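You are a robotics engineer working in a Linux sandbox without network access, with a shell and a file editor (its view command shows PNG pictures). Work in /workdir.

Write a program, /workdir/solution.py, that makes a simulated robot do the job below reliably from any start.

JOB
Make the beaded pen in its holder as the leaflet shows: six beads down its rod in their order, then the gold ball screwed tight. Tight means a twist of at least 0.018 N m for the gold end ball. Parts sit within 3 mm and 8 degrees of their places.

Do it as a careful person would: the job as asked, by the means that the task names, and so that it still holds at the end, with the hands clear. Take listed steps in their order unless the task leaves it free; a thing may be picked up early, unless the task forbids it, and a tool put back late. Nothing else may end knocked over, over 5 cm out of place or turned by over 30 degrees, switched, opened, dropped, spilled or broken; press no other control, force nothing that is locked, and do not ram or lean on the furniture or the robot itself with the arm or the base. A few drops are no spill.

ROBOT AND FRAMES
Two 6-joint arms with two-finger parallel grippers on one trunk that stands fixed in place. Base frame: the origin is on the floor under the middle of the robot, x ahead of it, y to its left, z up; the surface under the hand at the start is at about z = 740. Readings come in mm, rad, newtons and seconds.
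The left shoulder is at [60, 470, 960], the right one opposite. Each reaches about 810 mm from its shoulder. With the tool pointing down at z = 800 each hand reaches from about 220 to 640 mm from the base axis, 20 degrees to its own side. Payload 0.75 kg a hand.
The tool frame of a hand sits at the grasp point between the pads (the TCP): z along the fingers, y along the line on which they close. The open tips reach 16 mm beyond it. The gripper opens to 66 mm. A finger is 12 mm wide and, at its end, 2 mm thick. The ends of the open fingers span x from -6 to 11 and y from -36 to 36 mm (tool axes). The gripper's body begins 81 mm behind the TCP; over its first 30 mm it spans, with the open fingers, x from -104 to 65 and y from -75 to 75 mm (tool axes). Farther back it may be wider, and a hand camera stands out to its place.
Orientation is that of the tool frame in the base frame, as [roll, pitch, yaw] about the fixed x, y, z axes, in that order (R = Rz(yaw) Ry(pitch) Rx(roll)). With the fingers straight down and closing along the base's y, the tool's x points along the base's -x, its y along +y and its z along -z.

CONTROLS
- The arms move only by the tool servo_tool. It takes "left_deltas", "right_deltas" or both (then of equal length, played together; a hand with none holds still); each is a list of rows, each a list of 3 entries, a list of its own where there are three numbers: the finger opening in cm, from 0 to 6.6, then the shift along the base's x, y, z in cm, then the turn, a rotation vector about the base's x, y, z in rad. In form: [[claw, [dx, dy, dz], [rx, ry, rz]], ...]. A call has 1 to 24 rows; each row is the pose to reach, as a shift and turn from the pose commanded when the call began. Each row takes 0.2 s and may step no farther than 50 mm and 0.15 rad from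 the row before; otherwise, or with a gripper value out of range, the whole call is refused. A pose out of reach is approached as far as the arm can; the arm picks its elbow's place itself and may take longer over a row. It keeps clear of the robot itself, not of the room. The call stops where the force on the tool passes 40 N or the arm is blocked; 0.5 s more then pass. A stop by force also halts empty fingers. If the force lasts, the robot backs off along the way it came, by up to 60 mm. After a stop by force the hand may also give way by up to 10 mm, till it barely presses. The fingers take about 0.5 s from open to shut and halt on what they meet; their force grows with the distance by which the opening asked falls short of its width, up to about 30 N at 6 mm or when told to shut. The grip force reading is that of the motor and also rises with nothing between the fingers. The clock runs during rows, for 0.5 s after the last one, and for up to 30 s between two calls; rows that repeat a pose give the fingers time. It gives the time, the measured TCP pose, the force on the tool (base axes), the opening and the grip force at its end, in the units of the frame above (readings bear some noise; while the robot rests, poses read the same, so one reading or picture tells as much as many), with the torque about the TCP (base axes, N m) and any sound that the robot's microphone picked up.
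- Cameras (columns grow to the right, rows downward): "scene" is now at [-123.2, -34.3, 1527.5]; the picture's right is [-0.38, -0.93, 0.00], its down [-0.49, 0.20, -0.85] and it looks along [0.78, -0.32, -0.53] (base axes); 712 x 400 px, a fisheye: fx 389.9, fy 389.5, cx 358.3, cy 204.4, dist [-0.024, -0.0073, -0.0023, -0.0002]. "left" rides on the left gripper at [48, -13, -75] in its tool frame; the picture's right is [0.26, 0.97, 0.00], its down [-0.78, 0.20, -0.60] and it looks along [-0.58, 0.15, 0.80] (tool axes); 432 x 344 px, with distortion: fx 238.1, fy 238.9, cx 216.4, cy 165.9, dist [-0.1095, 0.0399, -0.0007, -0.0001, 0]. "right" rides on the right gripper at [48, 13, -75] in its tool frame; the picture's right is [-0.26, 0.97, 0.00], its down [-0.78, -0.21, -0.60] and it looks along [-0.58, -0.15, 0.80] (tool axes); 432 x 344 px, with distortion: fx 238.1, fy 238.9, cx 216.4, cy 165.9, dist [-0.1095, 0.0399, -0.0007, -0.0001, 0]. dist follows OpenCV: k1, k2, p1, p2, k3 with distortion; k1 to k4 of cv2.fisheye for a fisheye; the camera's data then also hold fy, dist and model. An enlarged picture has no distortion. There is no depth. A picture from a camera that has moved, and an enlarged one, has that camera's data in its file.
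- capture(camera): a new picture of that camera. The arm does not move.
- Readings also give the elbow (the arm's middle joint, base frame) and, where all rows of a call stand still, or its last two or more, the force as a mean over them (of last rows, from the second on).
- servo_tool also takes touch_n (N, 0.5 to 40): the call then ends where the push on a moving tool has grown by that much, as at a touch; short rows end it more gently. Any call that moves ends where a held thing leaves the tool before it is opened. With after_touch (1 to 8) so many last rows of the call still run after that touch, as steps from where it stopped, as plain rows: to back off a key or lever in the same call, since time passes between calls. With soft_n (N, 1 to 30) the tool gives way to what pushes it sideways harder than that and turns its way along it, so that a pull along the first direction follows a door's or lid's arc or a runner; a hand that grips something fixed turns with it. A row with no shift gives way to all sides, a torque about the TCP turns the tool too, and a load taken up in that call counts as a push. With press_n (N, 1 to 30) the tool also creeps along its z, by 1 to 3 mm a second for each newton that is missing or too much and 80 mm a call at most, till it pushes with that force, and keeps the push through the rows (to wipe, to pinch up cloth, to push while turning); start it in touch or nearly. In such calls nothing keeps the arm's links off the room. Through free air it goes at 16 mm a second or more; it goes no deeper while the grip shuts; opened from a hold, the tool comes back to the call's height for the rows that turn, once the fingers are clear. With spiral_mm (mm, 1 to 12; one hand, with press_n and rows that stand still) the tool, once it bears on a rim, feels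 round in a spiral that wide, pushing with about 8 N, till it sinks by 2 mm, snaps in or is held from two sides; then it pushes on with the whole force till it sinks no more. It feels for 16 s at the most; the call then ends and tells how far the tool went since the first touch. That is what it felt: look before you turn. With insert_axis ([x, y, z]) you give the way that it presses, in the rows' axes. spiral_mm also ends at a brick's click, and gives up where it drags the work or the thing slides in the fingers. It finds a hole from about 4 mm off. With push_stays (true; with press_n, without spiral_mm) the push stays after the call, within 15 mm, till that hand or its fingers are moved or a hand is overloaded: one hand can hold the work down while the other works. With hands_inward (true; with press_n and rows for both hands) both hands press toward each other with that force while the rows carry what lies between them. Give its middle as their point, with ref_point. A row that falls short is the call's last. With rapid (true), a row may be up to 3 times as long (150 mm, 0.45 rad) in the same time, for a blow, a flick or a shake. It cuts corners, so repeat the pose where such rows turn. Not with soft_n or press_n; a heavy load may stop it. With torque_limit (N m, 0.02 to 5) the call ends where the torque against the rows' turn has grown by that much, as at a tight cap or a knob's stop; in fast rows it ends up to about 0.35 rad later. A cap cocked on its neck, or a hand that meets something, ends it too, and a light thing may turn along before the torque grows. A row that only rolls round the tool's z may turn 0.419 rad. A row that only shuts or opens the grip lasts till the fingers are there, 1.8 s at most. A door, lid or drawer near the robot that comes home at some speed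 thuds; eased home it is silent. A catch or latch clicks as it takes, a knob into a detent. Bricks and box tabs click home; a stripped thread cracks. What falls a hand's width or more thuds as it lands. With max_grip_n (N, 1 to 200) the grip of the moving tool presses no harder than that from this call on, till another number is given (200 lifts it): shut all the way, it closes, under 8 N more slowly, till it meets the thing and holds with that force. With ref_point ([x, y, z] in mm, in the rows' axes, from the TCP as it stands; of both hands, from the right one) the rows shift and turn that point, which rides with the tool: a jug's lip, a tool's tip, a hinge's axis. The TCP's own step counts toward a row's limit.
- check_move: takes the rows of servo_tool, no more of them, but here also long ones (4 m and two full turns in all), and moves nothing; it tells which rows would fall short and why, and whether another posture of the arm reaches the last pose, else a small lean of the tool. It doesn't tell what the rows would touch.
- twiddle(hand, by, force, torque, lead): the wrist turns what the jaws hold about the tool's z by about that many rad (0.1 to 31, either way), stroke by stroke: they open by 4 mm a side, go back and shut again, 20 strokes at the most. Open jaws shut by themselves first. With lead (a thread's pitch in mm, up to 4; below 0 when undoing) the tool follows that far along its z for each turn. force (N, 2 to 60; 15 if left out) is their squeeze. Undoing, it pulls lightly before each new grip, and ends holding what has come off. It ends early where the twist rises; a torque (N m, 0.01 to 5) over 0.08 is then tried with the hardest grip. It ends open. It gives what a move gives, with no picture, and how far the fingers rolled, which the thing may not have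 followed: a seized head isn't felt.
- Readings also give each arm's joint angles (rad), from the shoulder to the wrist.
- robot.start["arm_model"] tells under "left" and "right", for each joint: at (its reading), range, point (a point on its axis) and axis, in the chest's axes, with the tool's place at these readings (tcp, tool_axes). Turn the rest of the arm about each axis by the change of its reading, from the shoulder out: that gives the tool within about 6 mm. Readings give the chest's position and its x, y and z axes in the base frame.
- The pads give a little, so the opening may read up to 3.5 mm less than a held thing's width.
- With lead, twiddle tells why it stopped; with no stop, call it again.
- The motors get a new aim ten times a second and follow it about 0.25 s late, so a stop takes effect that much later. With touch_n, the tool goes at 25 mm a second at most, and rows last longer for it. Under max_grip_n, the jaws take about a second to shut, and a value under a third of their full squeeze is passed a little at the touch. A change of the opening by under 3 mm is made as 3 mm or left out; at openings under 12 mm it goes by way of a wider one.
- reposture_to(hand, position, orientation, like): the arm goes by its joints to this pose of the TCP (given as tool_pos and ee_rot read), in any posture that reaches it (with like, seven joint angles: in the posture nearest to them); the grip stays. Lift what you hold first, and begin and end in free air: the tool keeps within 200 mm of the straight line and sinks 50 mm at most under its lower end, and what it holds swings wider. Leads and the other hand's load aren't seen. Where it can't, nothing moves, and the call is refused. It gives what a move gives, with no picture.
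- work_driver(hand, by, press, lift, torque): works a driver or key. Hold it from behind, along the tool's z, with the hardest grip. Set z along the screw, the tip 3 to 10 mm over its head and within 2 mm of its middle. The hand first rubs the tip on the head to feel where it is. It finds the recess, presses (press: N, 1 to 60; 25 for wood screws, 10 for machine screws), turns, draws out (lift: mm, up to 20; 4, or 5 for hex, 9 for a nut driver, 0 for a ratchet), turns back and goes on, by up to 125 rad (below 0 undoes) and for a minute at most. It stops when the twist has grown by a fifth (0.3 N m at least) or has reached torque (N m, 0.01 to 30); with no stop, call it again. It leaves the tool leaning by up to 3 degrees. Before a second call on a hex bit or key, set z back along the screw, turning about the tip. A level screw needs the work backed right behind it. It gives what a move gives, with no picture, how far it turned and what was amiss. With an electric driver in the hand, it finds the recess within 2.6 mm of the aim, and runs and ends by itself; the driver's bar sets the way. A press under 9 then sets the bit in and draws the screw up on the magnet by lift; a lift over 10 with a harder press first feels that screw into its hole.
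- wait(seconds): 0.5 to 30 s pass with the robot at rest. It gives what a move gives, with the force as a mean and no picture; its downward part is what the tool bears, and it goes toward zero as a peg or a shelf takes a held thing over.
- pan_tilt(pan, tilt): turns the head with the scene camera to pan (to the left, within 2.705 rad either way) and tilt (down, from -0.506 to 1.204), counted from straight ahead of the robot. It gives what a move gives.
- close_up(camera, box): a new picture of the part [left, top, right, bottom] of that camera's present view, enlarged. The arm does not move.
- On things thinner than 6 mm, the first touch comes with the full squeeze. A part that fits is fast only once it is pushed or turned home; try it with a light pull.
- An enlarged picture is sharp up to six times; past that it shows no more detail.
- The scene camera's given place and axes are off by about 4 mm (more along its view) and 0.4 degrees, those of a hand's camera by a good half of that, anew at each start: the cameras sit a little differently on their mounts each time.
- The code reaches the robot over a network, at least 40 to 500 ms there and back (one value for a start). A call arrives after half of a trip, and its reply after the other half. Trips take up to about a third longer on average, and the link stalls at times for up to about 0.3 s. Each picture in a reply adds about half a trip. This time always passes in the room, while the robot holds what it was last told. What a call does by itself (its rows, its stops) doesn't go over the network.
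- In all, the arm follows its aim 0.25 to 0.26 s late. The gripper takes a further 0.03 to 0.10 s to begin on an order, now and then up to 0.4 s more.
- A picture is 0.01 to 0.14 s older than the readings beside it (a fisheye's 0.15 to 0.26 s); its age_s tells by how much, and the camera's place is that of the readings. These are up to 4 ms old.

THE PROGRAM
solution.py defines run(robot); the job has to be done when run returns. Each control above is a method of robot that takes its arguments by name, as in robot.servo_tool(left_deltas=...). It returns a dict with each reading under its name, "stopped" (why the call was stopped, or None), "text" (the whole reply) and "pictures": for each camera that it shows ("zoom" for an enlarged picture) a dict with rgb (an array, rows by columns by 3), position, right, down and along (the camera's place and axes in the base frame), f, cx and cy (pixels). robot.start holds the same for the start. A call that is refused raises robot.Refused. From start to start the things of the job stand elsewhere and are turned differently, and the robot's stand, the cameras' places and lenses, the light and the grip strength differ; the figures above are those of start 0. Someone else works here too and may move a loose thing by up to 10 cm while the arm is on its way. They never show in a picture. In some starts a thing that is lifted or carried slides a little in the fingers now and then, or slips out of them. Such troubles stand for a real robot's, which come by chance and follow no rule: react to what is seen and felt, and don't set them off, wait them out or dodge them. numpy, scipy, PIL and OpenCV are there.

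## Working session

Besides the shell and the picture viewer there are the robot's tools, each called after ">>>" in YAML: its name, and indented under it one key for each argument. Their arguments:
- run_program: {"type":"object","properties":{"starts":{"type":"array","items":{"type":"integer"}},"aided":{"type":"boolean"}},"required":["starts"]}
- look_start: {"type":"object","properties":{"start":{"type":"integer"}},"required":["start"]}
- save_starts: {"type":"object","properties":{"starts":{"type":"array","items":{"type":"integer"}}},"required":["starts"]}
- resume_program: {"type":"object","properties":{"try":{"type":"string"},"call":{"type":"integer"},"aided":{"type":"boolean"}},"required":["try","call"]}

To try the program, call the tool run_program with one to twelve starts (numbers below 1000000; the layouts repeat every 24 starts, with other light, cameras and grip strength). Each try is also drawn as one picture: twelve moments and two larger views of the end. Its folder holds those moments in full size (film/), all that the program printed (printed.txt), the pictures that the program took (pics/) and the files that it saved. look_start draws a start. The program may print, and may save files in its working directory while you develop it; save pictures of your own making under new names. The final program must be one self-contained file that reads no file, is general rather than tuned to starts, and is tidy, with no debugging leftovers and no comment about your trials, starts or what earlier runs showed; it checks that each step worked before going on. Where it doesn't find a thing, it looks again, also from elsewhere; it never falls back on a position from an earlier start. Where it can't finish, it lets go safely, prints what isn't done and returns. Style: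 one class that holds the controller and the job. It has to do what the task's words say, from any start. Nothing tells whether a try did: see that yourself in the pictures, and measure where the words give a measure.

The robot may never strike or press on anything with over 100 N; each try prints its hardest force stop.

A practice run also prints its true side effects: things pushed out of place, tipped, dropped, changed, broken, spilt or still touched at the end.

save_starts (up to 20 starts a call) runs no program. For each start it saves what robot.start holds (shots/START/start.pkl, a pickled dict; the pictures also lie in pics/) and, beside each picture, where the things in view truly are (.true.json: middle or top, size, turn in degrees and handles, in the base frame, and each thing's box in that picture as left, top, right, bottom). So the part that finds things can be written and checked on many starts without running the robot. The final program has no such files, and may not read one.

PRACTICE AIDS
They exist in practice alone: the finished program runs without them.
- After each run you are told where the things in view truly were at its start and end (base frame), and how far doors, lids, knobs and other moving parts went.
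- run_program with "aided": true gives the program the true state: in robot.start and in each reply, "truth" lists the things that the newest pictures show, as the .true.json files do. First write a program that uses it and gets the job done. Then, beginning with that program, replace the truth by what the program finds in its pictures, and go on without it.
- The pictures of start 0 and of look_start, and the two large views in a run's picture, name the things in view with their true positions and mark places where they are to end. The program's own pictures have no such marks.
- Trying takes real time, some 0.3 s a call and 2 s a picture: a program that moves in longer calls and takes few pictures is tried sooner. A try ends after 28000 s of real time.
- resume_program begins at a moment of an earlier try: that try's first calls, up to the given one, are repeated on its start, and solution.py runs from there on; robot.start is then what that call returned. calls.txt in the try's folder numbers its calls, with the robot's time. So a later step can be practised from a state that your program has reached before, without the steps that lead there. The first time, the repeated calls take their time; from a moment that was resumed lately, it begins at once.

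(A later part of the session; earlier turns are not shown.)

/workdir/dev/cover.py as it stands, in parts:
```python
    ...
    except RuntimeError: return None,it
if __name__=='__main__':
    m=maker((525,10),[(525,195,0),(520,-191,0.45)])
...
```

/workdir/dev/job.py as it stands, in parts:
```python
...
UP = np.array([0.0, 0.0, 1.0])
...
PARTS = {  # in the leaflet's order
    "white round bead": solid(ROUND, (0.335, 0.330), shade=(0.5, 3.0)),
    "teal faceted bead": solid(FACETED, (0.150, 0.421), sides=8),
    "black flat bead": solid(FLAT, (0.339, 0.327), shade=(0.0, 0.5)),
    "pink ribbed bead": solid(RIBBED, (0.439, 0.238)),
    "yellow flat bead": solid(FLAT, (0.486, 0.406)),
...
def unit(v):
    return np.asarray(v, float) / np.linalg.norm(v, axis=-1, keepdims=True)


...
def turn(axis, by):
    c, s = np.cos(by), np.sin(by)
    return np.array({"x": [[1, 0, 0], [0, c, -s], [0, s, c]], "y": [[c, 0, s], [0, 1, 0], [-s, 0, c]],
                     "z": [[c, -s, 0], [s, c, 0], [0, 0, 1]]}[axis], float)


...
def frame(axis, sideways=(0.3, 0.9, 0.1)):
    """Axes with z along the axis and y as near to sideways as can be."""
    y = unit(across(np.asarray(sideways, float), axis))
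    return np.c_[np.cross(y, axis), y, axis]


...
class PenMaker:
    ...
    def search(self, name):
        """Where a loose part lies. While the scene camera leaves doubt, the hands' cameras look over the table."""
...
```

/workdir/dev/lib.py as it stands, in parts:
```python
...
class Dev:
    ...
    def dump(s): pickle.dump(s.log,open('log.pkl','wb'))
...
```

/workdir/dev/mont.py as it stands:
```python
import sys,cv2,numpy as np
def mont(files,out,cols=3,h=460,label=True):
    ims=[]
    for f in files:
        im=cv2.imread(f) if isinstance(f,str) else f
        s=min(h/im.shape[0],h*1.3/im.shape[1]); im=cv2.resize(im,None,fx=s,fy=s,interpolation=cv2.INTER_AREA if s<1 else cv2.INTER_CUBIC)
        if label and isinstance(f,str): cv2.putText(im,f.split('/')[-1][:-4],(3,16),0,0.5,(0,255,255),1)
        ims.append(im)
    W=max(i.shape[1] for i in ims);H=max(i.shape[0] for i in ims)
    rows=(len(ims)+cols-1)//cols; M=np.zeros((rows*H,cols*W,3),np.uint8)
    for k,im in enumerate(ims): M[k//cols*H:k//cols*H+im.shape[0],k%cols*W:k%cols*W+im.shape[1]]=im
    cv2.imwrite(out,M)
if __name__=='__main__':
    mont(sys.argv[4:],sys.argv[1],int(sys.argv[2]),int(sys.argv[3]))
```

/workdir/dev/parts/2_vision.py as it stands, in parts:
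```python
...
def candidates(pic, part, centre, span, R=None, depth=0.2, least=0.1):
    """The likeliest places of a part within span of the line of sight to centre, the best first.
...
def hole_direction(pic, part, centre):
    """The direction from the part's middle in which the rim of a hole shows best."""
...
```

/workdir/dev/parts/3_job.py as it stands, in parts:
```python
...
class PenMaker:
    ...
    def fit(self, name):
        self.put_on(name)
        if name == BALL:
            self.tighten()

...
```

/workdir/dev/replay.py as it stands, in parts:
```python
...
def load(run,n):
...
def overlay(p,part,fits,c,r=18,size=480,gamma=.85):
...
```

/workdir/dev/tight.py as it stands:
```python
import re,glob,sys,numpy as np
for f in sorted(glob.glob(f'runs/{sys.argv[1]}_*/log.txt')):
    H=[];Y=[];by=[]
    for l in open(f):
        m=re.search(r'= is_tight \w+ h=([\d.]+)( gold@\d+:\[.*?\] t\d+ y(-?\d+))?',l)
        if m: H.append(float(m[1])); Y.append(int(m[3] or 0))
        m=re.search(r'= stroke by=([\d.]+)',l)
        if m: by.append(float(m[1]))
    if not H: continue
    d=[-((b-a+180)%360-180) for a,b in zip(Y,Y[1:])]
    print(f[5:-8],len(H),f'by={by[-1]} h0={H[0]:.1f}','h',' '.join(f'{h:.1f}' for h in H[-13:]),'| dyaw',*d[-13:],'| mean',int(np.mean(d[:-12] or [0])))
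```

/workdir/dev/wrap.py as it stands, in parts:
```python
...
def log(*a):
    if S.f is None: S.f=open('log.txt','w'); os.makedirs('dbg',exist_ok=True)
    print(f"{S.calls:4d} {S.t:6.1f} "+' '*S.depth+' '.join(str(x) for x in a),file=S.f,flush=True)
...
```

```bash
cd /workdir; python3 dev/tight.py 032 | cut -c1-260; grep -n "RAISE\|STOPPED" runs/032_start{61,40,11,60,63,65,66,67}/log.txt | awk -F'RAISE' '{k=$2; if (k!=p || k=="") print; p=k}' | cut -c1-190
```

```text
032_start11 40 by=1.3 h0=20.3 h 16.7 16.6 16.4 16.3 16.4 16.3 16.2 16.3 16.3 16.4 16.3 16.4 16.2 | dyaw 63 81 67 74 64 23 6 0 1 -2 1 1 1 | mean 68
032_start40 39 by=1.3 h0=20.7 h 16.7 16.6 16.2 16.3 16.4 16.3 16.2 16.4 16.5 16.3 16.2 16.2 16.3 | dyaw 78 64 75 72 62 3 1 1 0 1 -2 1 4 | mean 72
032_start60 40 by=1.3 h0=20.6 h 16.6 16.5 16.4 16.4 16.4 16.2 16.6 16.3 16.3 16.4 16.3 16.3 16.4 | dyaw 77 74 68 54 22 0 1 -1 1 0 -1 -2 1 | mean 71
032_start61 38 by=1.3 h0=21.0 h 17.1 16.9 16.9 16.7 16.6 16.8 16.3 16.6 16.5 17.6 16.4 16.7 16.7 | dyaw 66 78 71 70 80 56 3 1 0 3 -3 3 0 | mean 72
032_start63 39 by=1.3 h0=20.7 h 16.5 16.5 16.4 16.4 16.2 16.2 16.1 16.2 16.4 16.5 16.2 16.1 16.2 | dyaw 66 76 72 69 46 18 4 3 0 0 1 1 0 | mean 72
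032_start65 39 by=1.3 h0=20.7 h 16.5 16.5 16.4 16.1 16.1 16.1 16.2 16.3 16.3 16.3 16.3 16.4 16.2 | dyaw 68 74 67 76 51 21 5 0 -1 2 21 0 -1 | mean 72
032_start66 39 by=1.3 h0=20.6 h 16.8 16.6 16.5 16.5 16.4 16.5 16.3 16.4 16.5 16.4 16.1 16.3 16.4 | dyaw 68 73 73 60 83 51 5 4 1 3 1 2 2 | mean 69
032_start67 38 by=0.65 h0=20.6 h 16.9 16.9 16.5 16.6 16.4 16.4 16.4 16.5 16.1 16.4 16.4 16.4 16.2 | dyaw 73 68 76 75 66 63 27 3 12 0 1 0 3 | mean 71
runs/032_start61/log.txt:183: 158  256.8   RAISE RuntimeError("the pink ribbed bead isn't where it seemed to be")
runs/032_start61/log.txt:206: 176  296.7   RAISE RuntimeError('drill drop at row 16/25 z=[465.2 62.7 875.9]')
runs/032_start61/log.txt:434: 324  512.8   RAISE RuntimeError("the part won't go on the rod")
runs/032_start40/log.txt:35:  39   67.1   RAISE RuntimeError("the white round bead isn't where it seemed to be")
runs/032_start40/log.txt:457: 393  695.4   RAISE RuntimeError('drill drop at row 22/26 z=[470.6 136.0 993.9]')
runs/032_start40/log.txt:527: 456  813.7    STOPPED stopped in row 2 (left hand): the force on the tool passed its limit at 42 N (the readings are from after the stop) [1.2, -2.4, 3.8] [-0.1
runs/032_start40/log.txt:528: 456  813.7    RAISE RuntimeError('the left arm stopped short: stopped in row 2 (left hand): the force on the tool passed its limit at 42 N (the readings are fro
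runs/032_start11/log.txt:357: 277  396.0   RAISE RuntimeError('drill drop at row 4/12 z=[413.9 -99.8 910.5]')
runs/032_start60/log.txt:142: 108  137.3    RAISE RuntimeError('the part has turned in the fingers')
runs/032_start60/log.txt:273: 214  301.6   RAISE RuntimeError('drill drop at row 11/22 z=[488.0 -146.5 949.8]')
runs/032_start63/log.txt:41:  44   74.5    RAISE RuntimeError('the part is no longer where it was seen')
runs/032_start63/log.txt:224: 197  341.8   RAISE RuntimeError('drill drop at row 9/17 z=[516.0 -47.6 930.1]')
runs/032_start65/log.txt:339: 282  416.7   RAISE RuntimeError('drill drop at row 2/11 z=[552.4 131.2 866.5]')
runs/032_start66/log.txt:200: 170  283.1   RAISE RuntimeError('drill drop at row 9/26 z=[433.7 121.4 901.7]')
runs/032_start66/log.txt:239: 202  344.1    RAISE RuntimeError('the part has turned in the fingers')
runs/032_start66/log.txt:267: 226  391.3   RAISE RuntimeError("the pink ribbed bead isn't where it seemed to be")
runs/032_start67/log.txt:40:  43   66.8    RAISE RuntimeError('the part is no longer where it was seen')
runs/032_start67/log.txt:266: 225  366.4   RAISE RuntimeError('drill drop at row 12/25 z=[406.8 -120.6 935.5]')
runs/032_start67/log.txt:723: 586  835.6  STOPPED stopped in row 4 (right hand): the held thing left the tool [-1.1, 0.2, 0.0] [0.0, 0.04, 0.01] 30.2 [-4.1, -3.9, -1.1] [-0.01, -0.06, 0.0] 0
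runs/032_start67/log.txt:724: 586  835.6  RAISE RuntimeError('the right arm stopped short: stopped in row 4 (right hand): the held thing left the tool; the commanded pose is now the measured
runs/032_start67/log.txt:797: 648  910.9  STOPPED stopped in row 4 (right hand): the held thing left the tool [0.0, -0.8, 0.0] [0.02, -0.02, 0.01] 30.2 [0.3, 1.4, 1.3] [0.0, -0.01, -0.02] 0.
runs/032_start67/log.txt:798: 648  910.9  RAISE RuntimeError('the right arm stopped short: stopped in row 4 (right hand): the held thing left the tool; the commanded pose is now the measured
```

```bash
cd /workdir; n=$(grep -n "won't go" runs/032_start61/log.txt | head -1 | cut -d: -f1); head -$n runs/032_start61/log.txt | tail -150 | grep -v "= move\|track #" | cut -c1-190
```

```text
 241  401.1    recog #55 pink d=[-0.3 -0.3 0.4] tool=[1.5 0.0 9.9] axis=[3.9 2.2]+ sc=0.69 hole=0.05 0.5s
 241  401.1    = inspect c=[1.5 0.0 9.9] lean=28.7 side=-10.4 op=23.5 pink@241:[474.0, -39.0, 935.0] t97 y13
 241  401.1    rod #56 merit=2.98 d=[-0.6 0.3 0.9]
 243  403.5    recog #58 pink d=[-0.1 -0.1 0.1] tool=[1.6 0.0 9.7] axis=[0.3 -1.8]+ sc=0.67 hole=0.10 0.4s
 243  403.5    = inspect c=[1.6 -0.0 9.7] lean=29.0 side=-10.7 op=23.5 pink@243:[475.0, -39.0, 935.0] t97 y13
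 243  403.5    rod #59 merit=2.43 d=[-0.6 -0.2 0.6]
 243  403.5   = align tip=[472.9 -35.2 915.3] off=[-0.2 -0.6 12.0] elbow=1.244 pink@243:[475.0, -40.0, 829.0] t0 y-90 pink@243:[475.0, -39.0, 935.0] t97 y13
 244  406.1   > lower r [6.6 1.9 18.7] [472.9 -35.2 915.3] R [3.0 12.0 21.0 30.0]
 246  409.4   = lower went=[2.6 3.1 0.5]
 247  409.4   recog #61 pink d=[0.4 0.4 -0.1] tool=[1.1 0.0 10.1] axis=[-1.2 -4.9]+ sc=0.65 hole=0.06 0.5s
 247  409.4   = inspect c=[1.1 0.0 10.1] lean=25.9 side=-12.7 op=23.5 pink@247:[478.0, -36.0, 924.0] t98 y13
 247  409.4   = is_caught False went=[3.1 4.2 0.4]
 248  412.1   > find_rod r [472.9 -35.2 915.3] 12
 250  413.5    rod #62 merit=2.15 d=[0.7 -0.4 1.4]
 252  416.0    rod #63 merit=2.71 d=[-0.5 0.0 0.9]
 252  416.0    locate [474.0 -35.0 915.1] d=[1.1 0.2 -0.2] axis=[0.6 0.6] misfit=0.9
 253  418.1   = find_rod [474.4 -34.5 915.2] skew=[1.8 1.4 0.0]
 253  418.1   > align r [474.4 -34.5 915.2]
 255  419.6    recog #65 pink d=[-0.1 -0.1 0.1] tool=[1.2 0.0 10.0] axis=[-1.1 -1.0]+ sc=0.68 hole=0.06 0.5s
 255  419.6    = inspect c=[1.3 0.0 9.9] lean=25.8 side=-12.7 op=23.5 pink@255:[476.0, -39.0, 932.0] t103 y11
 255  419.6    rod #66 merit=2.58 d=[-0.4 -0.3 0.7]
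 255  419.6   = align tip=[474.6 -34.5 915.3] off=[-0.5 -1.1 8.5] elbow=1.162 pink@255:[476.0, -40.0, 829.0] t1 y-90 pink@255:[476.0, -39.0, 932.0] t103 y11
 256  422.0   > lower r [5.7 2.4 19.1] [474.6 -34.5 915.3] R [3.0 12.0 21.0 30.0]
 258  425.3   = lower went=[3.1 4.3 -0.2]
 259  425.3   recog #68 pink d=[-0.6 -0.5 0.5] tool=[1.7 0.0 9.1] axis=[-9.6 -4.0]+ sc=0.66 hole=0.13 0.4s
 259  425.3   = inspect c=[1.5 -0.0 9.4] lean=25.9 side=-13.6 op=23.5 pink@259:[479.0, -34.0, 924.0] t104 y10
 259  425.3   = is_caught False went=[2.7 4.1 0.1]
 260  428.1   > find_rod r [474.6 -34.5 915.3] 12
 262  429.4    rod #69 merit=1.95 d=[-0.4 -0.5 0.9]
 264  432.0    rod #70 merit=3.11 d=[-1.0 -0.3 0.5]
 264  432.0    locate [474.3 -34.8 915.4] d=[-0.2 -0.3 0.1] axis=[0.1 -0.0] misfit=0.4
 265  434.1   = find_rod [474.4 -34.8 915.4] skew=[1.8 1.3 0.0]
 265  434.1   > align r [474.4 -34.8 915.4]
 268  437.1    recog #72 pink d=[-0.1 -0.1 0.1] tool=[1.5 -0.0 9.2] axis=[-0.9 1.8]+ sc=0.65 hole=0.08 0.4s
 268  437.1    = inspect c=[1.5 -0.0 9.3] lean=25.5 side=-12.8 op=23.5 pink@268:[477.0, -38.0, 932.0] t106 y8
 268  437.1    rod #73 merit=2.38 d=[-0.8 -0.1 0.4]
 268  437.1   = align tip=[474.1 -34.6 915.3] off=[0.9 0.5 8.4] elbow=1.152 pink@268:[475.0, -40.0, 829.0] t0 y-90 pink@268:[477.0, -38.0, 932.0] t106 y8
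 273  444.6   > lower r [5.9 2.3 18.5] [474.1 -34.6 915.3] R [3.0 12.0 21.0 30.0]
 275  448.5   = lower went=[1.7 4.0 -3.5]
 276  448.5   recog #75 pink d=[-0.2 0.1 0.9] tool=[1.1 -0.0 8.4] axis=[0.7 3.4]+ sc=0.68 hole=0.08 0.4s
 276  448.5   = inspect c=[1.1 -0.0 8.4] lean=29.2 side=-14.8 op=23.5 pink@276:[477.0, -34.0, 921.0] t117 y-1
 276  448.5   = is_caught False went=[0.8 3.9 -2.6]
 277  451.2   > find_rod r [474.1 -34.6 915.3] 12
 279  452.6    rod #76 merit=1.92 d=[-1.1 -1.7 -0.2]
 281  455.0    rod #77 merit=3.09 d=[-2.3 -2.5 -0.7]
 281  455.0    locate [472.5 -37.1 914.9] d=[-1.7 -2.5 -0.4] axis=[-0.7 -1.0] misfit=1.3
 282  457.2   = find_rod [471.9 -37.9 914.9] skew=[0.8 2.1 -0.0]
 282  457.2   > align r [471.9 -37.9 914.9]
 284  458.6    recog #79 pink d=[0.2 0.3 -0.1] tool=[0.9 0.0 8.7] axis=[-10.6 -5.8]+ sc=0.69 hole=0.06 0.5s
 284  458.6    = inspect c=[1.1 0.0 8.4] lean=24.4 side=-16.4 op=23.5 pink@284:[473.0, -41.0, 931.0] t117 y-1
 284  458.6    rod #80 merit=2.01 d=[-0.9 0.8 0.8]
 286  461.3    recog #82 pink d=[0.3 0.2 -0.3] tool=[0.9 0.0 8.8] axis=[-6.4 -0.8]+ sc=0.67 hole=0.07 0.5s
 286  461.3    = inspect c=[1.0 0.0 8.5] lean=26.0 side=-16.8 op=23.5 pink@286:[474.0, -41.0, 934.0] t120 y-5
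 286  461.3    rod #83 merit=1.93 d=[-0.6 -0.6 0.5]
 286  461.3   = align tip=[471.6 -37.1 915.1] off=[-0.4 -0.3 10.4] elbow=1.169 pink@286:[475.0, -41.0, 829.0] t1 y-90 pink@286:[474.0, -41.0, 934.0] t120 y-5
 290  467.4   > lower r [5.4 3.1 17.6] [473.3 -36.7 915.1] R [3.0 12.0 21.0 30.0]
 292  471.5   = lower went=[2.7 1.9 -2.4]
 293  471.5   recog #85 pink d=[-2.4 -1.2 3.2] tool=[1.8 -0.1 4.5] axis=[-56.0 -33.8]- sc=0.75 hole=0.07 0.4s
 293  471.5   = inspect c=[1.5 -0.1 5.0] lean=15.9 side=-15.8 op=21.0 pink@293:[476.0, -39.0, 924.0] t107 y19
 293  471.5   = is_caught False went=[3.7 2.6 0.6]
 294  474.2   > find_rod r [471.6 -37.1 915.1] 12
 296  475.5    rod #86 merit=2.10 d=[-0.7 0.1 1.1]
 298  477.9    rod #87 merit=2.60 d=[-1.0 0.4 0.4]
 298  477.9    locate [471.1 -36.7 915.4] d=[-0.5 0.4 0.3] axis=[0.0 0.5] misfit=0.4
 299  480.0   = find_rod [471.1 -36.4 915.4] skew=[1.3 2.1 0.0]
 299  480.0   > align r [471.1 -36.4 915.4]
 302  482.8    recog #89 pink d=[0.0 0.0 -0.0] tool=[1.5 -0.1 5.0] axis=[1.6 -2.9]+ sc=0.66 hole=0.09 0.5s
 302  482.8    = inspect c=[1.5 -0.1 5.0] lean=16.0 side=-17.3 op=21.0 pink@302:[473.0, -39.0, 934.0] t107 y10
 302  482.8    rod #90 merit=2.86 d=[-0.8 -0.6 0.5]
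 302  482.8   = align tip=[471.0 -36.8 915.2] off=[0.3 1.3 10.2] elbow=0.895 pink@302:[474.0, -40.0, 829.0] t1 y-90 pink@302:[473.0, -39.0, 934.0] t107 y10
 303  485.4   > lower r [4.3 3.1 14.6] [469.3 -36.8 915.2] R [3.0 12.0 21.0 30.0]
 305  489.1   = lower went=[2.9 3.1 -0.4]
 306  489.1   recog #92 pink d=[0.1 0.0 -0.1] tool=[1.5 -0.1 5.1] axis=[-1.5 -1.8]+ sc=0.66 hole=0.13 0.4s
 306  489.1   = inspect c=[1.5 -0.1 5.1] lean=15.3 side=-16.0 op=21.0 pink@306:[473.0, -37.0, 923.0] t107 y11
 306  489.1   = is_caught False went=[1.5 2.9 -0.5]
 307  491.5   > find_rod r [471.0 -36.8 915.2] 12
 309  492.9    rod #93 merit=1.87 d=[2.4 0.4 2.5]
 311  495.3    rod #94 merit=3.04 d=[0.8 1.6 1.8]
 311  495.3    locate [474.1 -35.4 914.9] d=[3.1 1.3 -0.3] axis=[1.6 0.2] misfit=0.8
 312  497.4   = find_rod [475.1 -35.3 915.0] skew=[1.5 0.5 0.0]
 312  497.4   > align r [475.1 -35.3 915.0]
 314  498.6    recog #96 pink d=[-0.2 -0.1 0.1] tool=[1.6 -0.1 4.9] axis=[4.4 -6.3]+ sc=0.62 hole=0.07 0.3s
 314  498.6    = inspect c=[1.5 -0.1 5.0] lean=13.4 side=-16.5 op=21.0 pink@314:[476.0, -39.0, 934.0] t106 y9
 314  498.6    rod #97 merit=2.85 d=[-0.3 -0.4 1.0]
 314  498.6   = align tip=[475.5 -35.4 915.2] off=[0.1 -0.3 10.4] elbow=0.81 pink@314:[476.0, -40.0, 829.0] t1 y-90 pink@314:[476.0, -39.0, 934.0] t106 y9
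 320  506.6   > lower r [3.9 2.9 14.7] [475.5 -35.4 915.2] R [3.0 12.0 21.0 30.0]
 322  510.6   = lower went=[4.7 2.3 -1.7]
 323  510.6   recog #99 pink d=[0.1 0.7 1.7] tool=[0.5 -0.2 3.5] axis=[-8.8 -1.9]+ sc=0.66 hole=0.09 0.3s
 323  510.6   = inspect c=[0.3 -0.2 3.7] lean=19.0 side=-17.4 op=21.3 pink@323:[481.0, -36.0, 923.0] t105 y-29
 323  510.6   = is_caught False went=[4.2 2.5 -0.1]
 324  512.8   RAISE RuntimeError("the part won't go on the rod")
```

```bash
cd /workdir; sed -n 205,262p runs/032_start61/log.txt | grep -v "= move" | cut -c1-190; python3 dev/mont.py /tmp/m.jpg 4 320 $(ls runs/032_start61/dbg/04[0-9]*.jpg runs/032_start61/dbg/05[0-5]*.jpg)
```

```text
 174  290.3  > thread l
 176  296.7   RAISE RuntimeError('drill drop at row 16/25 z=[465.2 62.7 875.9]')
 176  296.7  RAISE RuntimeError('drill drop at row 16/25 z=[465.2 62.7 875.9]')
 176  296.7 > clear_hand l
 178  301.2 > put_on l pink ribbed bead
 180  301.2  = survey pen=[478.0 -36.0] boards=2 gree[483 -259 768]0.80 red [421 -256 766]0.79 blue[507 176 766]0.75 purp[612 65 748]0.72 yell[472 -162 763]0.69 pink[626 89 750]0.61 gold[362
 181  301.2  = is_on pink False pink@181:[622.0, 84.0, 751.0] t90 y-43
 181  301.2  > pick l pink ribbed bead
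 181  301.2   > search l pink ribbed bead
 181  301.2   = plan_grasp left heading=-68 radial=-34 tilt=42 op=31.1 merit=13.8
 184  312.4   recog #38 pink d=[-4.5 -4.4 2.0] tool=[17.3 -4.8 59.2] axis=[41.9 48.0]+ sc=0.69 hole=0.18 0.5s
 184  312.4   = plan_grasp left heading=-49 radial=-34 tilt=42 op=31.1 merit=-35.1
 187  317.6   recog #39 pink d=[-4.8 -3.6 0.3] tool=[22.6 -5.6 61.1] axis=[39.8 50.0]+ sc=0.64 hole=0.00 0.4s
 187  317.6   > close_in l pink . [3.5 0.0 11.0] R
 189  320.0    track #40 pink d=[0.2 0.5 -0.0] tool=[12.3 1.9 22.5] axis=[-44.0 -46.0]- sc=0.70 hole=0.00 0.1s
 196  327.8    track #41 pink d=[0.4 0.0 -0.2] tool=[2.1 0.9 10.3] axis=[-43.9 -46.1]- sc=0.77 hole=0.00 0.1s
 197  329.6   = set_fingers 0 -> 21.3 F=[-3.9 2.9 2.9] M=0.003
 200  333.0   track #42 pink d=[1.1 -1.5 0.9] tool=[0.7 -0.1 11.4] axis=[50.7 39.3]+ sc=0.73 hole=0.00 0.1s
 200  333.0   recog #43 pink d=[1.1 -1.5 0.9] tool=[0.7 -0.1 11.4] axis=[50.6 39.4]+ sc=0.75 hole=0.00 0.4s
 200  333.0   = inspect c=[0.7 -0.1 11.4] lean=76.9 side=57.3 op=21.3 pink@200:[624.0, 82.0, 789.0] t91 y-52
 200  333.0  > set_down l
 202  341.1   > lower l [0.7 -0.1 11.4] [355.0 0.0 785.5] R range(10, 70, 4)
 211  354.5   = lower went=[0.4 -2.5 -33.6]
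 213  357.3   = set_fingers 38.1 -> 38.1 F=[-0.3 3.0 0.7] M=0.062
 217  362.6  = survey pen=[478.0 -36.0] boards=2 purp[611 64 748]0.81 gree[483 -259 768]0.80 red [421 -256 766]0.79 blue[507 176 766]0.77 pink[361 -4 750]0.70 yell[472 -162 763]0.68 gold[362
 218  362.6  = is_on pink False pink@218:[356.0, -9.0, 751.0] t90 y27
 218  362.6  > pick l pink ribbed bead
 218  362.6   > search l pink ribbed bead
 218  362.6   = plan_grasp right heading=60 radial=57 tilt=22 op=38.1 merit=24.8
 221  375.1   recog #44 pink d=[-5.6 -1.9 3.3] tool=[18.6 2.3 60.7] axis=[-4.4 -1.5]+ sc=0.63 hole=0.04 0.6s
 221  375.1   > close_in r pink . [3.5 0.0 11.0] R
 223  377.6    track #45 pink d=[-1.3 0.3 -0.1] tool=[11.2 1.5 27.8] axis=[0.3 -1.3]+ sc=0.54 hole=0.09 0.1s
```

View /tmp/m.jpg

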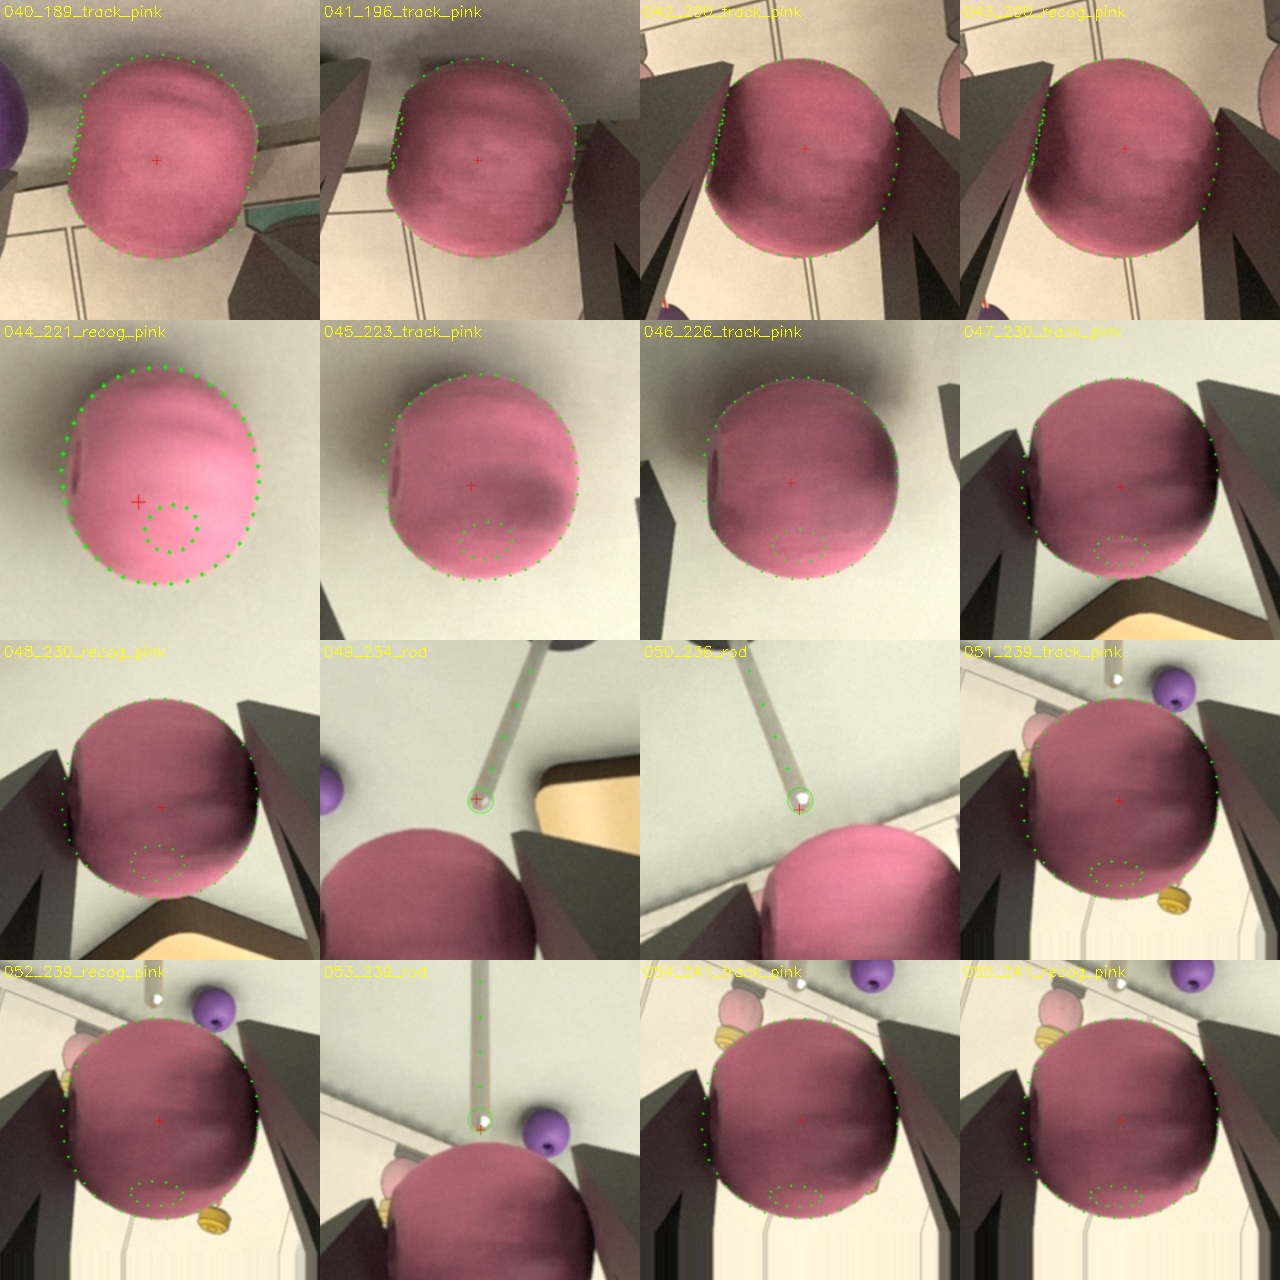

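```bash
cd /workdir; cat dev/replay.py; nproc; python3 - <<'E'
import re,glob,collections,numpy as np
H=collections.defaultdict(list)
for f in glob.glob('runs/03[0-2]*/log.txt')+glob.glob('runs/029*/log.txt'):
    for l in open(f):
        m=re.search(r'(recog|track) #(\d+) (\w+) .*axis=\[(\S+) (\S+)\](.) sc=(\S+) hole=(\S+)',l)
        if m and m[3]!='gold' and abs(float(m[4]))<15 and abs(float(m[5]))<15: H[m[3],m[1]].append(float(m[8]))
for k,v in sorted(H.items()): print(k,len(v),np.percentile(v,[0,2,5,10,25,50]).round(2))
E
```

```text
"""load pictures that wrap.py kept"""
import sys,pickle,glob; sys.path.insert(0,'/workdir/dev')
import numpy as np,cv2
import job
from job import *
np.set_printoptions(linewidth=200,precision=2,suppress=True)
def load(run,n):
    kind,p,a=pickle.load(open(f'/workdir/runs/{run}/dbg/{n:03d}.pkl' if isinstance(n,int) else n,'rb'))
    p['rgb']=cv2.imdecode(p.pop('png'),1)[:,:,::-1].copy(); clear=cv2.imdecode(p.pop('clear'),0).astype(np.float32)
    q=develop(p)
    # same white as in the run
    rgb=cv2.GaussianBlur(p['rgb'].astype(np.float32),(0,0),0.7)+2
    some=rgb[::4,::4][cv2.dilate(clear,np.ones((7,7)))[::4,::4]>0]
    grey=some[(np.ptp(some,axis=1)<0.13*some.sum(1))&(some.sum(1)>210)]
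    white=np.median(grey,0) if len(grey)>100 else np.float32([140,133,118])
    q['tone']=rgb/white; q['clear']=clear; q['white']=white
    return kind,q,a
def pt(u,k): return tuple(np.round((np.asarray(u)+.5)*k-.5).astype(int))
def overlay(p,part,fits,c,r=18,size=480,gamma=.85):
    k=3; im=cv2.resize((255*np.clip(p['rgb']/np.percentile(p['rgb'],99.5),0,1)**gamma).astype(np.uint8),None,fx=k,fy=k,interpolation=cv2.INTER_CUBIC)
    for f,col in zip(fits,((0,255,0),(255,0,0),(0,0,255))):
        if f is None: continue
        for u in project(p,outline(p,f.centre+part.vertices@f.R.T,60)[0]): cv2.circle(im,pt(u,k),2,col,-1)
        ax=f.R[:,2]*np.sign(f.R[:,2]@(p['position']-f.centre))
        for u in project(p,mouth(part,f.centre,ax)): cv2.circle(im,pt(u,k),2,col,-1)
    s=int(k*r*p['f']/((c-p['position'])@p['along'])); im=cv2.getRectSubPix(im,(2*s,2*s),tuple(float(x) for x in project(p,c)*k))
    return cv2.resize(im,(size,size),interpolation=cv2.INTER_AREA)[:,:,::-1].copy()
2
('blac', 'recog') 46 [0.35 0.36 0.38 0.46 0.54 0.59]
('blac', 'track') 207 [0.37 0.44 0.48 0.53 0.62 0.7 ]
('pink', 'recog') 60 [0.   0.01 0.05 0.06 0.11 0.66]
('pink', 'track') 222 [0.   0.06 0.09 0.18 0.65 0.74]
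('purp', 'recog') 39 [0.   0.26 0.35 0.38 0.6  0.67]
('purp', 'track') 1320 [0.   0.04 0.06 0.09 0.15 0.2 ]
('teal', 'recog') 53 [0.   0.01 0.26 0.37 0.44 0.54]
('teal', 'track') 211 [0.   0.35 0.43 0.48 0.55 0.65]
('whit', 'recog') 59 [0.   0.   0.   0.05 0.6  0.68]
('whit', 'track') 229 [0.   0.08 0.52 0.61 0.73 0.81]
('yell', 'recog') 45 [0.   0.   0.4  0.54 0.61 0.71]
('yell', 'track') 205 [0.   0.46 0.55 0.62 0.7  0.78]
```

```bash
cd /workdir; cp dev/parts/2_vision.py /tmp/2_vision_032.py; cp dev/parts/3_job.py /tmp/3_job_032.py; cat > dev/rebench.py <<'E'
"""re-run recognise on saved pictures, listing all the fits it weighs"""
import sys,re,glob,pickle; sys.path.insert(0,'/workdir/dev')
from replay import *
from multiprocessing import Pool
cv2.setNumThreads(1)
def one(j):
    f=re.sub(r'_.*recog.*jpg$','',j.rsplit('/',1)[1]); f=j.rsplit('/',1)[0]+'/'+f+'.pkl'
    kind,pic,(name,centre,a,k)=load(None,f); part=PARTS[name]
    span=a[0]; axis=a[1] if len(a)>1 else UP
    starts = candidates(pic, part, centre, span, frame(axis))[:3] + candidates(pic, part, centre, span)[:2]
    if not starts: return j,None
    spins = [turn("z", a) for a in ((0, 0.26, 0.52) if part.sides == 8 else (0,))]
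    def fits(ms,axes):
        out=[]
        for m,ax,sp in product(ms,axes,spins):
            g=fit(pic,part,m,frame(ax)@sp); g.toward=g.axis@unit(pic['position']-g.centre); g.prior=g.axis@axis>0.96; out.append(g)
        return out
    A=fits(starts,[axis]); b=max(A,key=lambda f:f.score+max(f.hole-.3,0)+.1*f.prior); B=[]
    if b.score<0.55 or b.hole<0.5:
        lying = [np.array([np.cos(a), np.sin(a), 0]) for a in np.arange(6) * np.pi / 6]
        middle = b.centre if b.score > 0.4 else starts[0]
        B=fits([middle],[-hole_direction(pic, part, middle), *lying])
    return j,(f,name,A,B)
if __name__=='__main__':
    js=[j for r in ('029','031','032') for j in sorted(glob.glob(f'/workdir/runs/{r}*/dbg/*recog*.jpg')) if 'gold' not in j]
    print(len(js))
    with Pool(2) as p: R=p.map(one,js,4)
    pickle.dump(R,open('/tmp/rebench.pkl','wb'))
E
time python3 dev/rebench.py
```

```text
322
real	1m21.076s
user	2m37.411s
sys	0m1.208s
```

```bash
cd /workdir; cat > /tmp/cmp.py <<'E'
import sys,pickle; sys.path.insert(0,'/workdir/dev')
from replay import *
R=pickle.load(open('/tmp/rebench.pkl','rb')); ims=[]
old=lambda f:f.score+max(f.hole-.3,0)+.1*f.prior
def new(f): return f.score+(f.hole-.3)*np.interp(abs(f.toward),(.3,.5),(f.hole>.3,1))+.1*f.prior
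for j,r in R:
    if not r: continue
    f,name,A,B=r; a=max(A+B,key=old); b=max(A+B,key=new)
    if max(a.score,b.score)<.35: continue
    d=np.degrees(np.arccos(min(abs(a.axis@b.axis),1)))
    if d>15 or (a.score>.35)!=(b.score>.35):
        print(len(ims),j[14:-4].replace('/dbg/',' '),f'{d:.0f} old {a.score:.2f} {a.hole:.2f} {a.toward:.2f} new {b.score:.2f} {b.hole:.2f} {b.toward:.2f}')
        pic=load(None,f)[1]; im=overlay(pic,PARTS[name],[b,a],b.centre,16,240); cv2.putText(im,str(len(ims)),(2,14),0,.5,(0,255,255)); ims.append(im)
while len(ims)%6: ims.append(ims[0]*0)
cv2.imwrite('/tmp/m.jpg',np.vstack([np.hstack(ims[i:i+6]) for i in range(0,len(ims),6)]))
E
python3 /tmp/cmp.py
```

```text
0 029_start3 025_155_recog_teal 22 old 0.37 0.14 0.72 new 0.28 0.49 -0.92
1 029_start9 009_59_recog_whit 87 old 0.72 0.06 0.82 new 0.71 0.39 -0.48
2 032_start11 048_204_recog_pink 62 old 0.70 0.03 0.81 new 0.61 0.20 -0.30
3 032_start11 055_216_recog_pink 74 old 0.39 0.12 0.64 new 0.47 0.00 -0.28
4 032_start11 058_221_recog_pink 86 old 0.62 0.19 0.59 new 0.65 0.00 0.12
5 032_start61 044_221_recog_pink 89 old 0.63 0.03 0.86 new 0.68 0.00 -0.26
6 032_start61 048_230_recog_pink 80 old 0.66 0.07 0.72 new 0.67 0.00 -0.26
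7 032_start61 052_239_recog_pink 81 old 0.66 0.11 0.56 new 0.65 0.00 -0.21
8 032_start61 055_241_recog_pink 87 old 0.69 0.05 0.49 new 0.67 0.00 -0.02
9 032_start61 058_243_recog_pink 90 old 0.67 0.10 0.51 new 0.66 0.00 0.04
10 032_start61 061_247_recog_pink 89 old 0.65 0.06 0.52 new 0.70 0.21 0.43
11 032_start61 065_255_recog_pink 87 old 0.68 0.06 0.54 new 0.64 0.00 -0.04
12 032_start61 068_259_recog_pink 88 old 0.66 0.13 0.65 new 0.70 0.00 -0.05
13 032_start61 072_268_recog_pink 88 old 0.65 0.08 0.51 new 0.64 0.00 -0.04
14 032_start61 075_276_recog_pink 89 old 0.68 0.08 0.46 new 0.70 0.23 0.48
15 032_start61 082_286_recog_pink 76 old 0.67 0.07 0.61 new 0.73 0.17 -0.73
16 032_start61 085_293_recog_pink 62 old 0.75 0.07 -0.90 new 0.68 0.34 0.53
17 032_start61 089_302_recog_pink 84 old 0.66 0.09 0.61 new 0.65 0.32 0.47
18 032_start61 092_306_recog_pink 82 old 0.66 0.13 0.62 new 0.67 0.24 0.29
19 032_start61 096_314_recog_pink 84 old 0.62 0.07 0.59 new 0.69 0.29 0.49
20 032_start61 099_323_recog_pink 84 old 0.66 0.09 0.70 new 0.70 0.32 0.45
```

View /tmp/m.jpg

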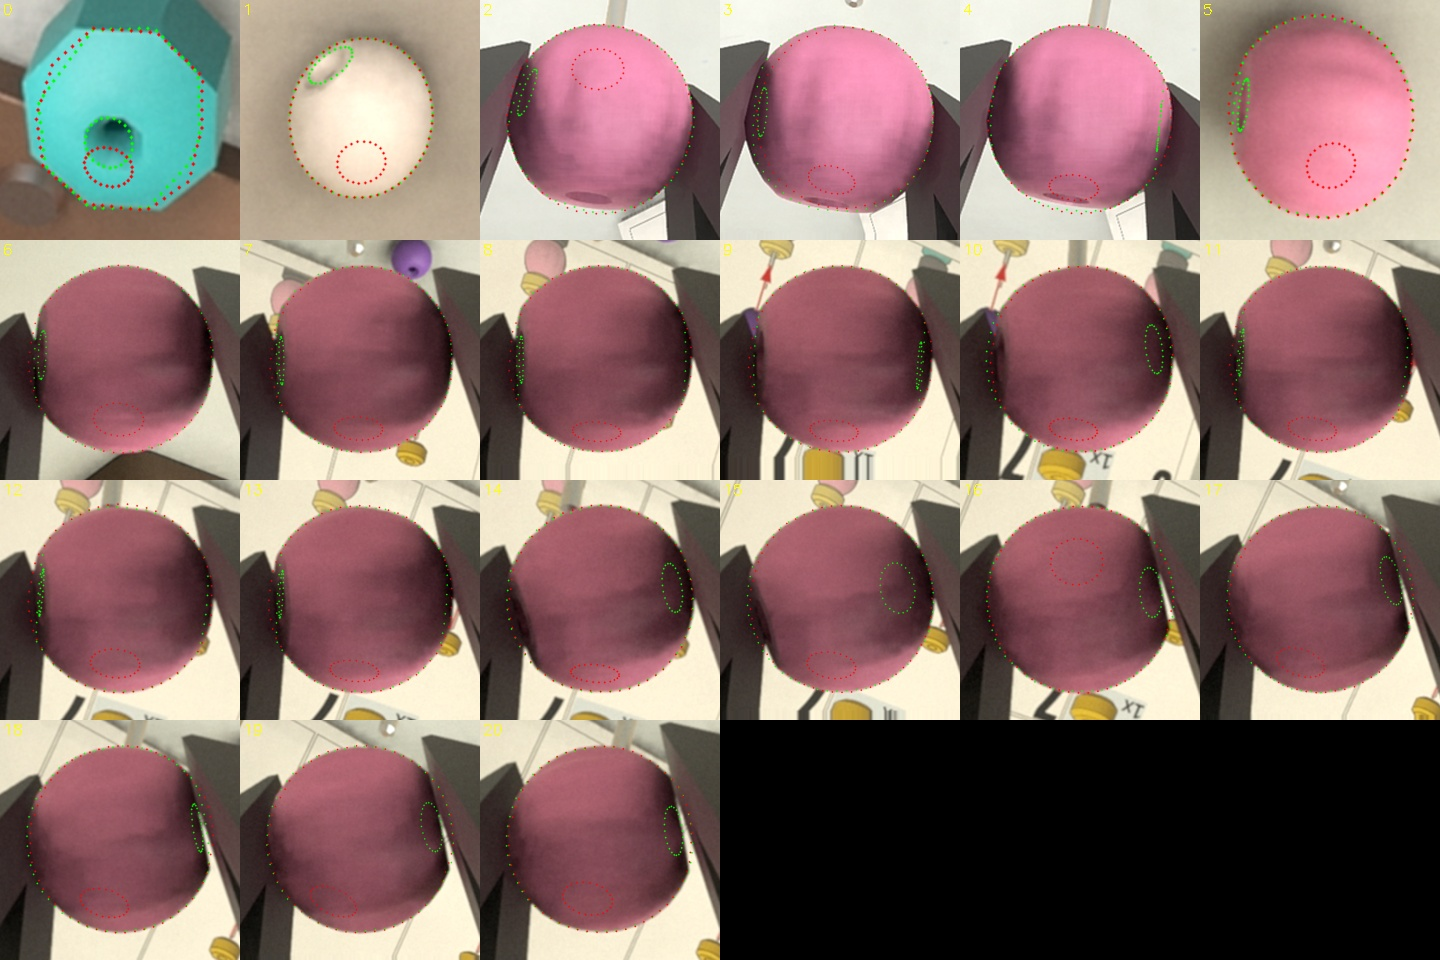

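```bash
cd /workdir; awk '$1>=186 && $1<=232' runs/032_start11/log.txt | grep -v "= move" | cut -c1-170;  python3 dev/mont.py /tmp/m.jpg 5 280 $(ls runs/032_start11/dbg/04[0-9]*.jpg runs/032_start11/dbg/05[0-9]*.jpg | grep -v rod)
```

```text
 187  276.5   = lower went=[4.1 -3.1 -1.2]
 188  276.5   track #40 pink d=[-0.3 0.4 0.7] tool=[4.4 0.1 7.6] axis=[-2.9 3.4]+ sc=0.69 hole=0.18 0.1s
 188  276.5   recog #41 pink d=[-0.3 0.4 0.7] tool=[4.4 0.1 7.6] axis=[-0.2 2.6]+ sc=0.69 hole=0.15 0.5s
 188  276.5   = inspect c=[4.4 0.1 7.6] lean=24.9 side=-0.5 op=22.2 pink@188:[480.0, 7.0, 922.0] t14 y20
 188  276.5   = is_caught False went=[4.2 -3.0 -0.5]
 189  279.0   > find_rod l [476.0 10.3 912.1] 12
 191  280.2    rod #42 merit=2.82 d=[-0.5 0.5 0.8]
 193  282.5    rod #43 merit=2.76 d=[-1.1 0.2 0.6]
 193  282.5    locate [475.6 10.4 912.0] d=[-0.4 0.1 -0.1] axis=[-0.1 -0.0] misfit=0.4
 194  284.8   = find_rod [475.5 10.4 912.0] skew=[0.1 0.2 -0.0]
 194  284.8   > align l [475.5 10.4 912.0]
 197  287.1    track #44 pink d=[-0.0 0.0 0.0] tool=[4.4 0.1 7.5] axis=[-0.9 0.1]+ sc=0.69 hole=0.18 0.1s
 197  287.1    recog #45 pink d=[-0.1 0.0 0.0] tool=[4.4 0.1 7.5] axis=[-5.2 2.5]+ sc=0.68 hole=0.12 0.5s
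 197  287.1    = inspect c=[4.4 0.1 7.5] lean=24.1 side=-1.1 op=21.8 pink@197:[476.0, 10.0, 932.0] t18 y21
 197  287.1    rod #46 merit=3.09 d=[-0.6 0.3 0.7]
 197  287.1   = align tip=[475.4 10.3 912.0] off=[0.1 0.6 9.1] elbow=0.981 pink@197:[475.0, 10.0, 829.0] t0 y-90 pink@197:[476.0, 10.0, 932.0] t18 y21
 201  292.7   > lower l [8.7 0.3 17.1] [475.4 10.3 912.0] R [3.0 12.0 21.0 30.0]
 203  296.0   = lower went=[2.5 -1.6 -6.5]
 204  296.0   track #47 pink d=[0.0 -0.1 -0.1] tool=[4.4 0.1 7.6] axis=[-3.8 1.2]+ sc=0.70 hole=0.16 0.1s
 204  296.0   recog #48 pink d=[-0.1 0.1 0.1] tool=[4.5 0.1 7.4] axis=[56.9 -33.1]- sc=0.69 hole=0.04 0.4s
 204  296.0   = inspect c=[4.4 0.1 7.6] lean=22.6 side=-2.3 op=21.8 pink@204:[478.0, 7.0, 916.0] t17 y20
 204  296.0   = is_caught False went=[2.9 -1.7 -6.6]
 205  298.4   > find_rod l [475.4 10.3 912.0] 12
 207  299.7    rod #49 merit=2.86 d=[-0.0 0.7 0.8]
 209  301.8    rod #50 merit=2.74 d=[-0.8 0.7 0.7]
 209  301.8    locate [475.5 10.8 912.0] d=[0.0 0.5 0.0] axis=[-0.0 0.2] misfit=0.6
 210  303.7   = find_rod [475.5 11.0 912.1] skew=[0.3 0.2 0.0]
 210  303.7   > align l [475.5 11.0 912.1]
 213  306.3    track #51 pink d=[-0.1 0.1 0.3] tool=[4.4 0.1 7.3] axis=[3.7 -1.3]+ sc=0.71 hole=0.18 0.1s
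 213  306.3    recog #52 pink d=[-0.1 0.1 0.3] tool=[4.4 0.1 7.3] axis=[0.9 1.0]+ sc=0.68 hole=0.14 0.3s
 213  306.3    = inspect c=[4.4 0.1 7.3] lean=25.7 side=-0.4 op=21.8 pink@213:[476.0, 10.0, 931.0] t22 y21
 213  306.3    rod #53 merit=3.10 d=[-0.6 0.5 0.6]
 216  309.9    track #54 pink d=[-0.1 0.0 0.2] tool=[4.4 0.1 7.1] axis=[-1.2 -0.9]+ sc=0.64 hole=0.21 0.1s
 216  309.9    recog #55 pink d=[3.9 -2.5 -4.0] tool=[2.0 1.4 12.8] axis=[-4.6 -0.1]+ sc=0.39 hole=0.12 0.4s
 216  309.9    = inspect c=[4.4 0.1 7.1] lean=25.5 side=-2.1 op=21.8 pink@216:[476.0, 11.0, 933.0] t21 y22
 216  309.9    rod #56 merit=3.19 d=[-0.4 0.4 0.8]
 216  309.9   = align tip=[475.5 11.0 912.1] off=[0.4 0.9 10.7] elbow=1.014 pink@216:[475.0, 10.0, 829.0] t0 y-92 pink@216:[476.0, 11.0, 933.0] t21 y22
 218  313.3   > lower l [8.9 0.5 16.5] [475.5 11.0 912.1] R [3.0 12.0 21.0 30.0]
 220  317.0   = lower went=[2.3 -4.2 -5.9]
 221  317.0   track #57 pink d=[-0.0 0.0 -0.0] tool=[4.4 0.1 7.1] axis=[2.7 -4.3]+ sc=0.70 hole=0.27 0.1s
 221  317.0   recog #58 pink d=[-0.0 0.0 -0.0] tool=[4.4 0.1 7.1] axis=[0.5 3.4]+ sc=0.62 hole=0.19 0.4s
 221  317.0   = inspect c=[4.4 0.1 7.1] lean=32.1 side=-1.3 op=21.8 pink@221:[478.0, 6.0, 917.0] t20 y21
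 221  317.0   = is_caught False went=[1.3 -3.4 -5.9]
 222  319.5   > find_rod l [475.5 11.0 912.1] 12
 224  320.9    rod #59 merit=2.83 d=[-0.9 -0.4 1.4]
 226  323.3    rod #60 merit=2.69 d=[-1.5 -1.1 0.5]
 226  323.3    locate [474.9 9.6 911.8] d=[-0.6 -1.3 -0.2] axis=[-0.3 -0.5] misfit=0.6
 227  325.1   = find_rod [474.7 9.3 911.9] skew=[-0.1 0.5 -0.0]
 227  325.1   > align l [474.7 9.3 911.9]
 229  326.4    track #61 pink d=[-0.2 0.3 0.1] tool=[4.6 0.1 6.8] axis=[2.1 5.4]+ sc=0.78 hole=0.76 0.1s
 229  326.4    = inspect c=[4.6 0.1 6.8] lean=29.5 side=3.9 op=21.8 pink@229:[475.0, 8.0, 932.0] t6 y19
 229  326.4    rod #62 merit=3.17 d=[-0.4 0.6 0.5]
 231  328.2    track #63 pink d=[0.0 -0.0 -0.0] tool=[4.6 0.1 6.8] axis=[-0.1 0.0]+ sc=0.77 hole=0.73 0.1s
 231  328.2    = inspect c=[4.6 0.1 6.8] lean=29.3 side=3.7 op=21.8 pink@231:[474.0, 8.0, 932.0] t1 y19
 231  328.2    rod #64 merit=3.00 d=[-0.3 0.7 0.6]
 231  328.2   = align tip=[475.0 9.7 911.9] off=[-1.4 -0.5 9.8] elbow=1.108 pink@231:[475.0, 10.0, 829.0] t0 y-90 pink@231:[474.0, 8.0, 932.0] t1 y19
 232  330.2   > lower l [9.8 -0.6 15.9] [476.3 8.6 911.9] R [3.0 12.0 21.0 30.0]
```

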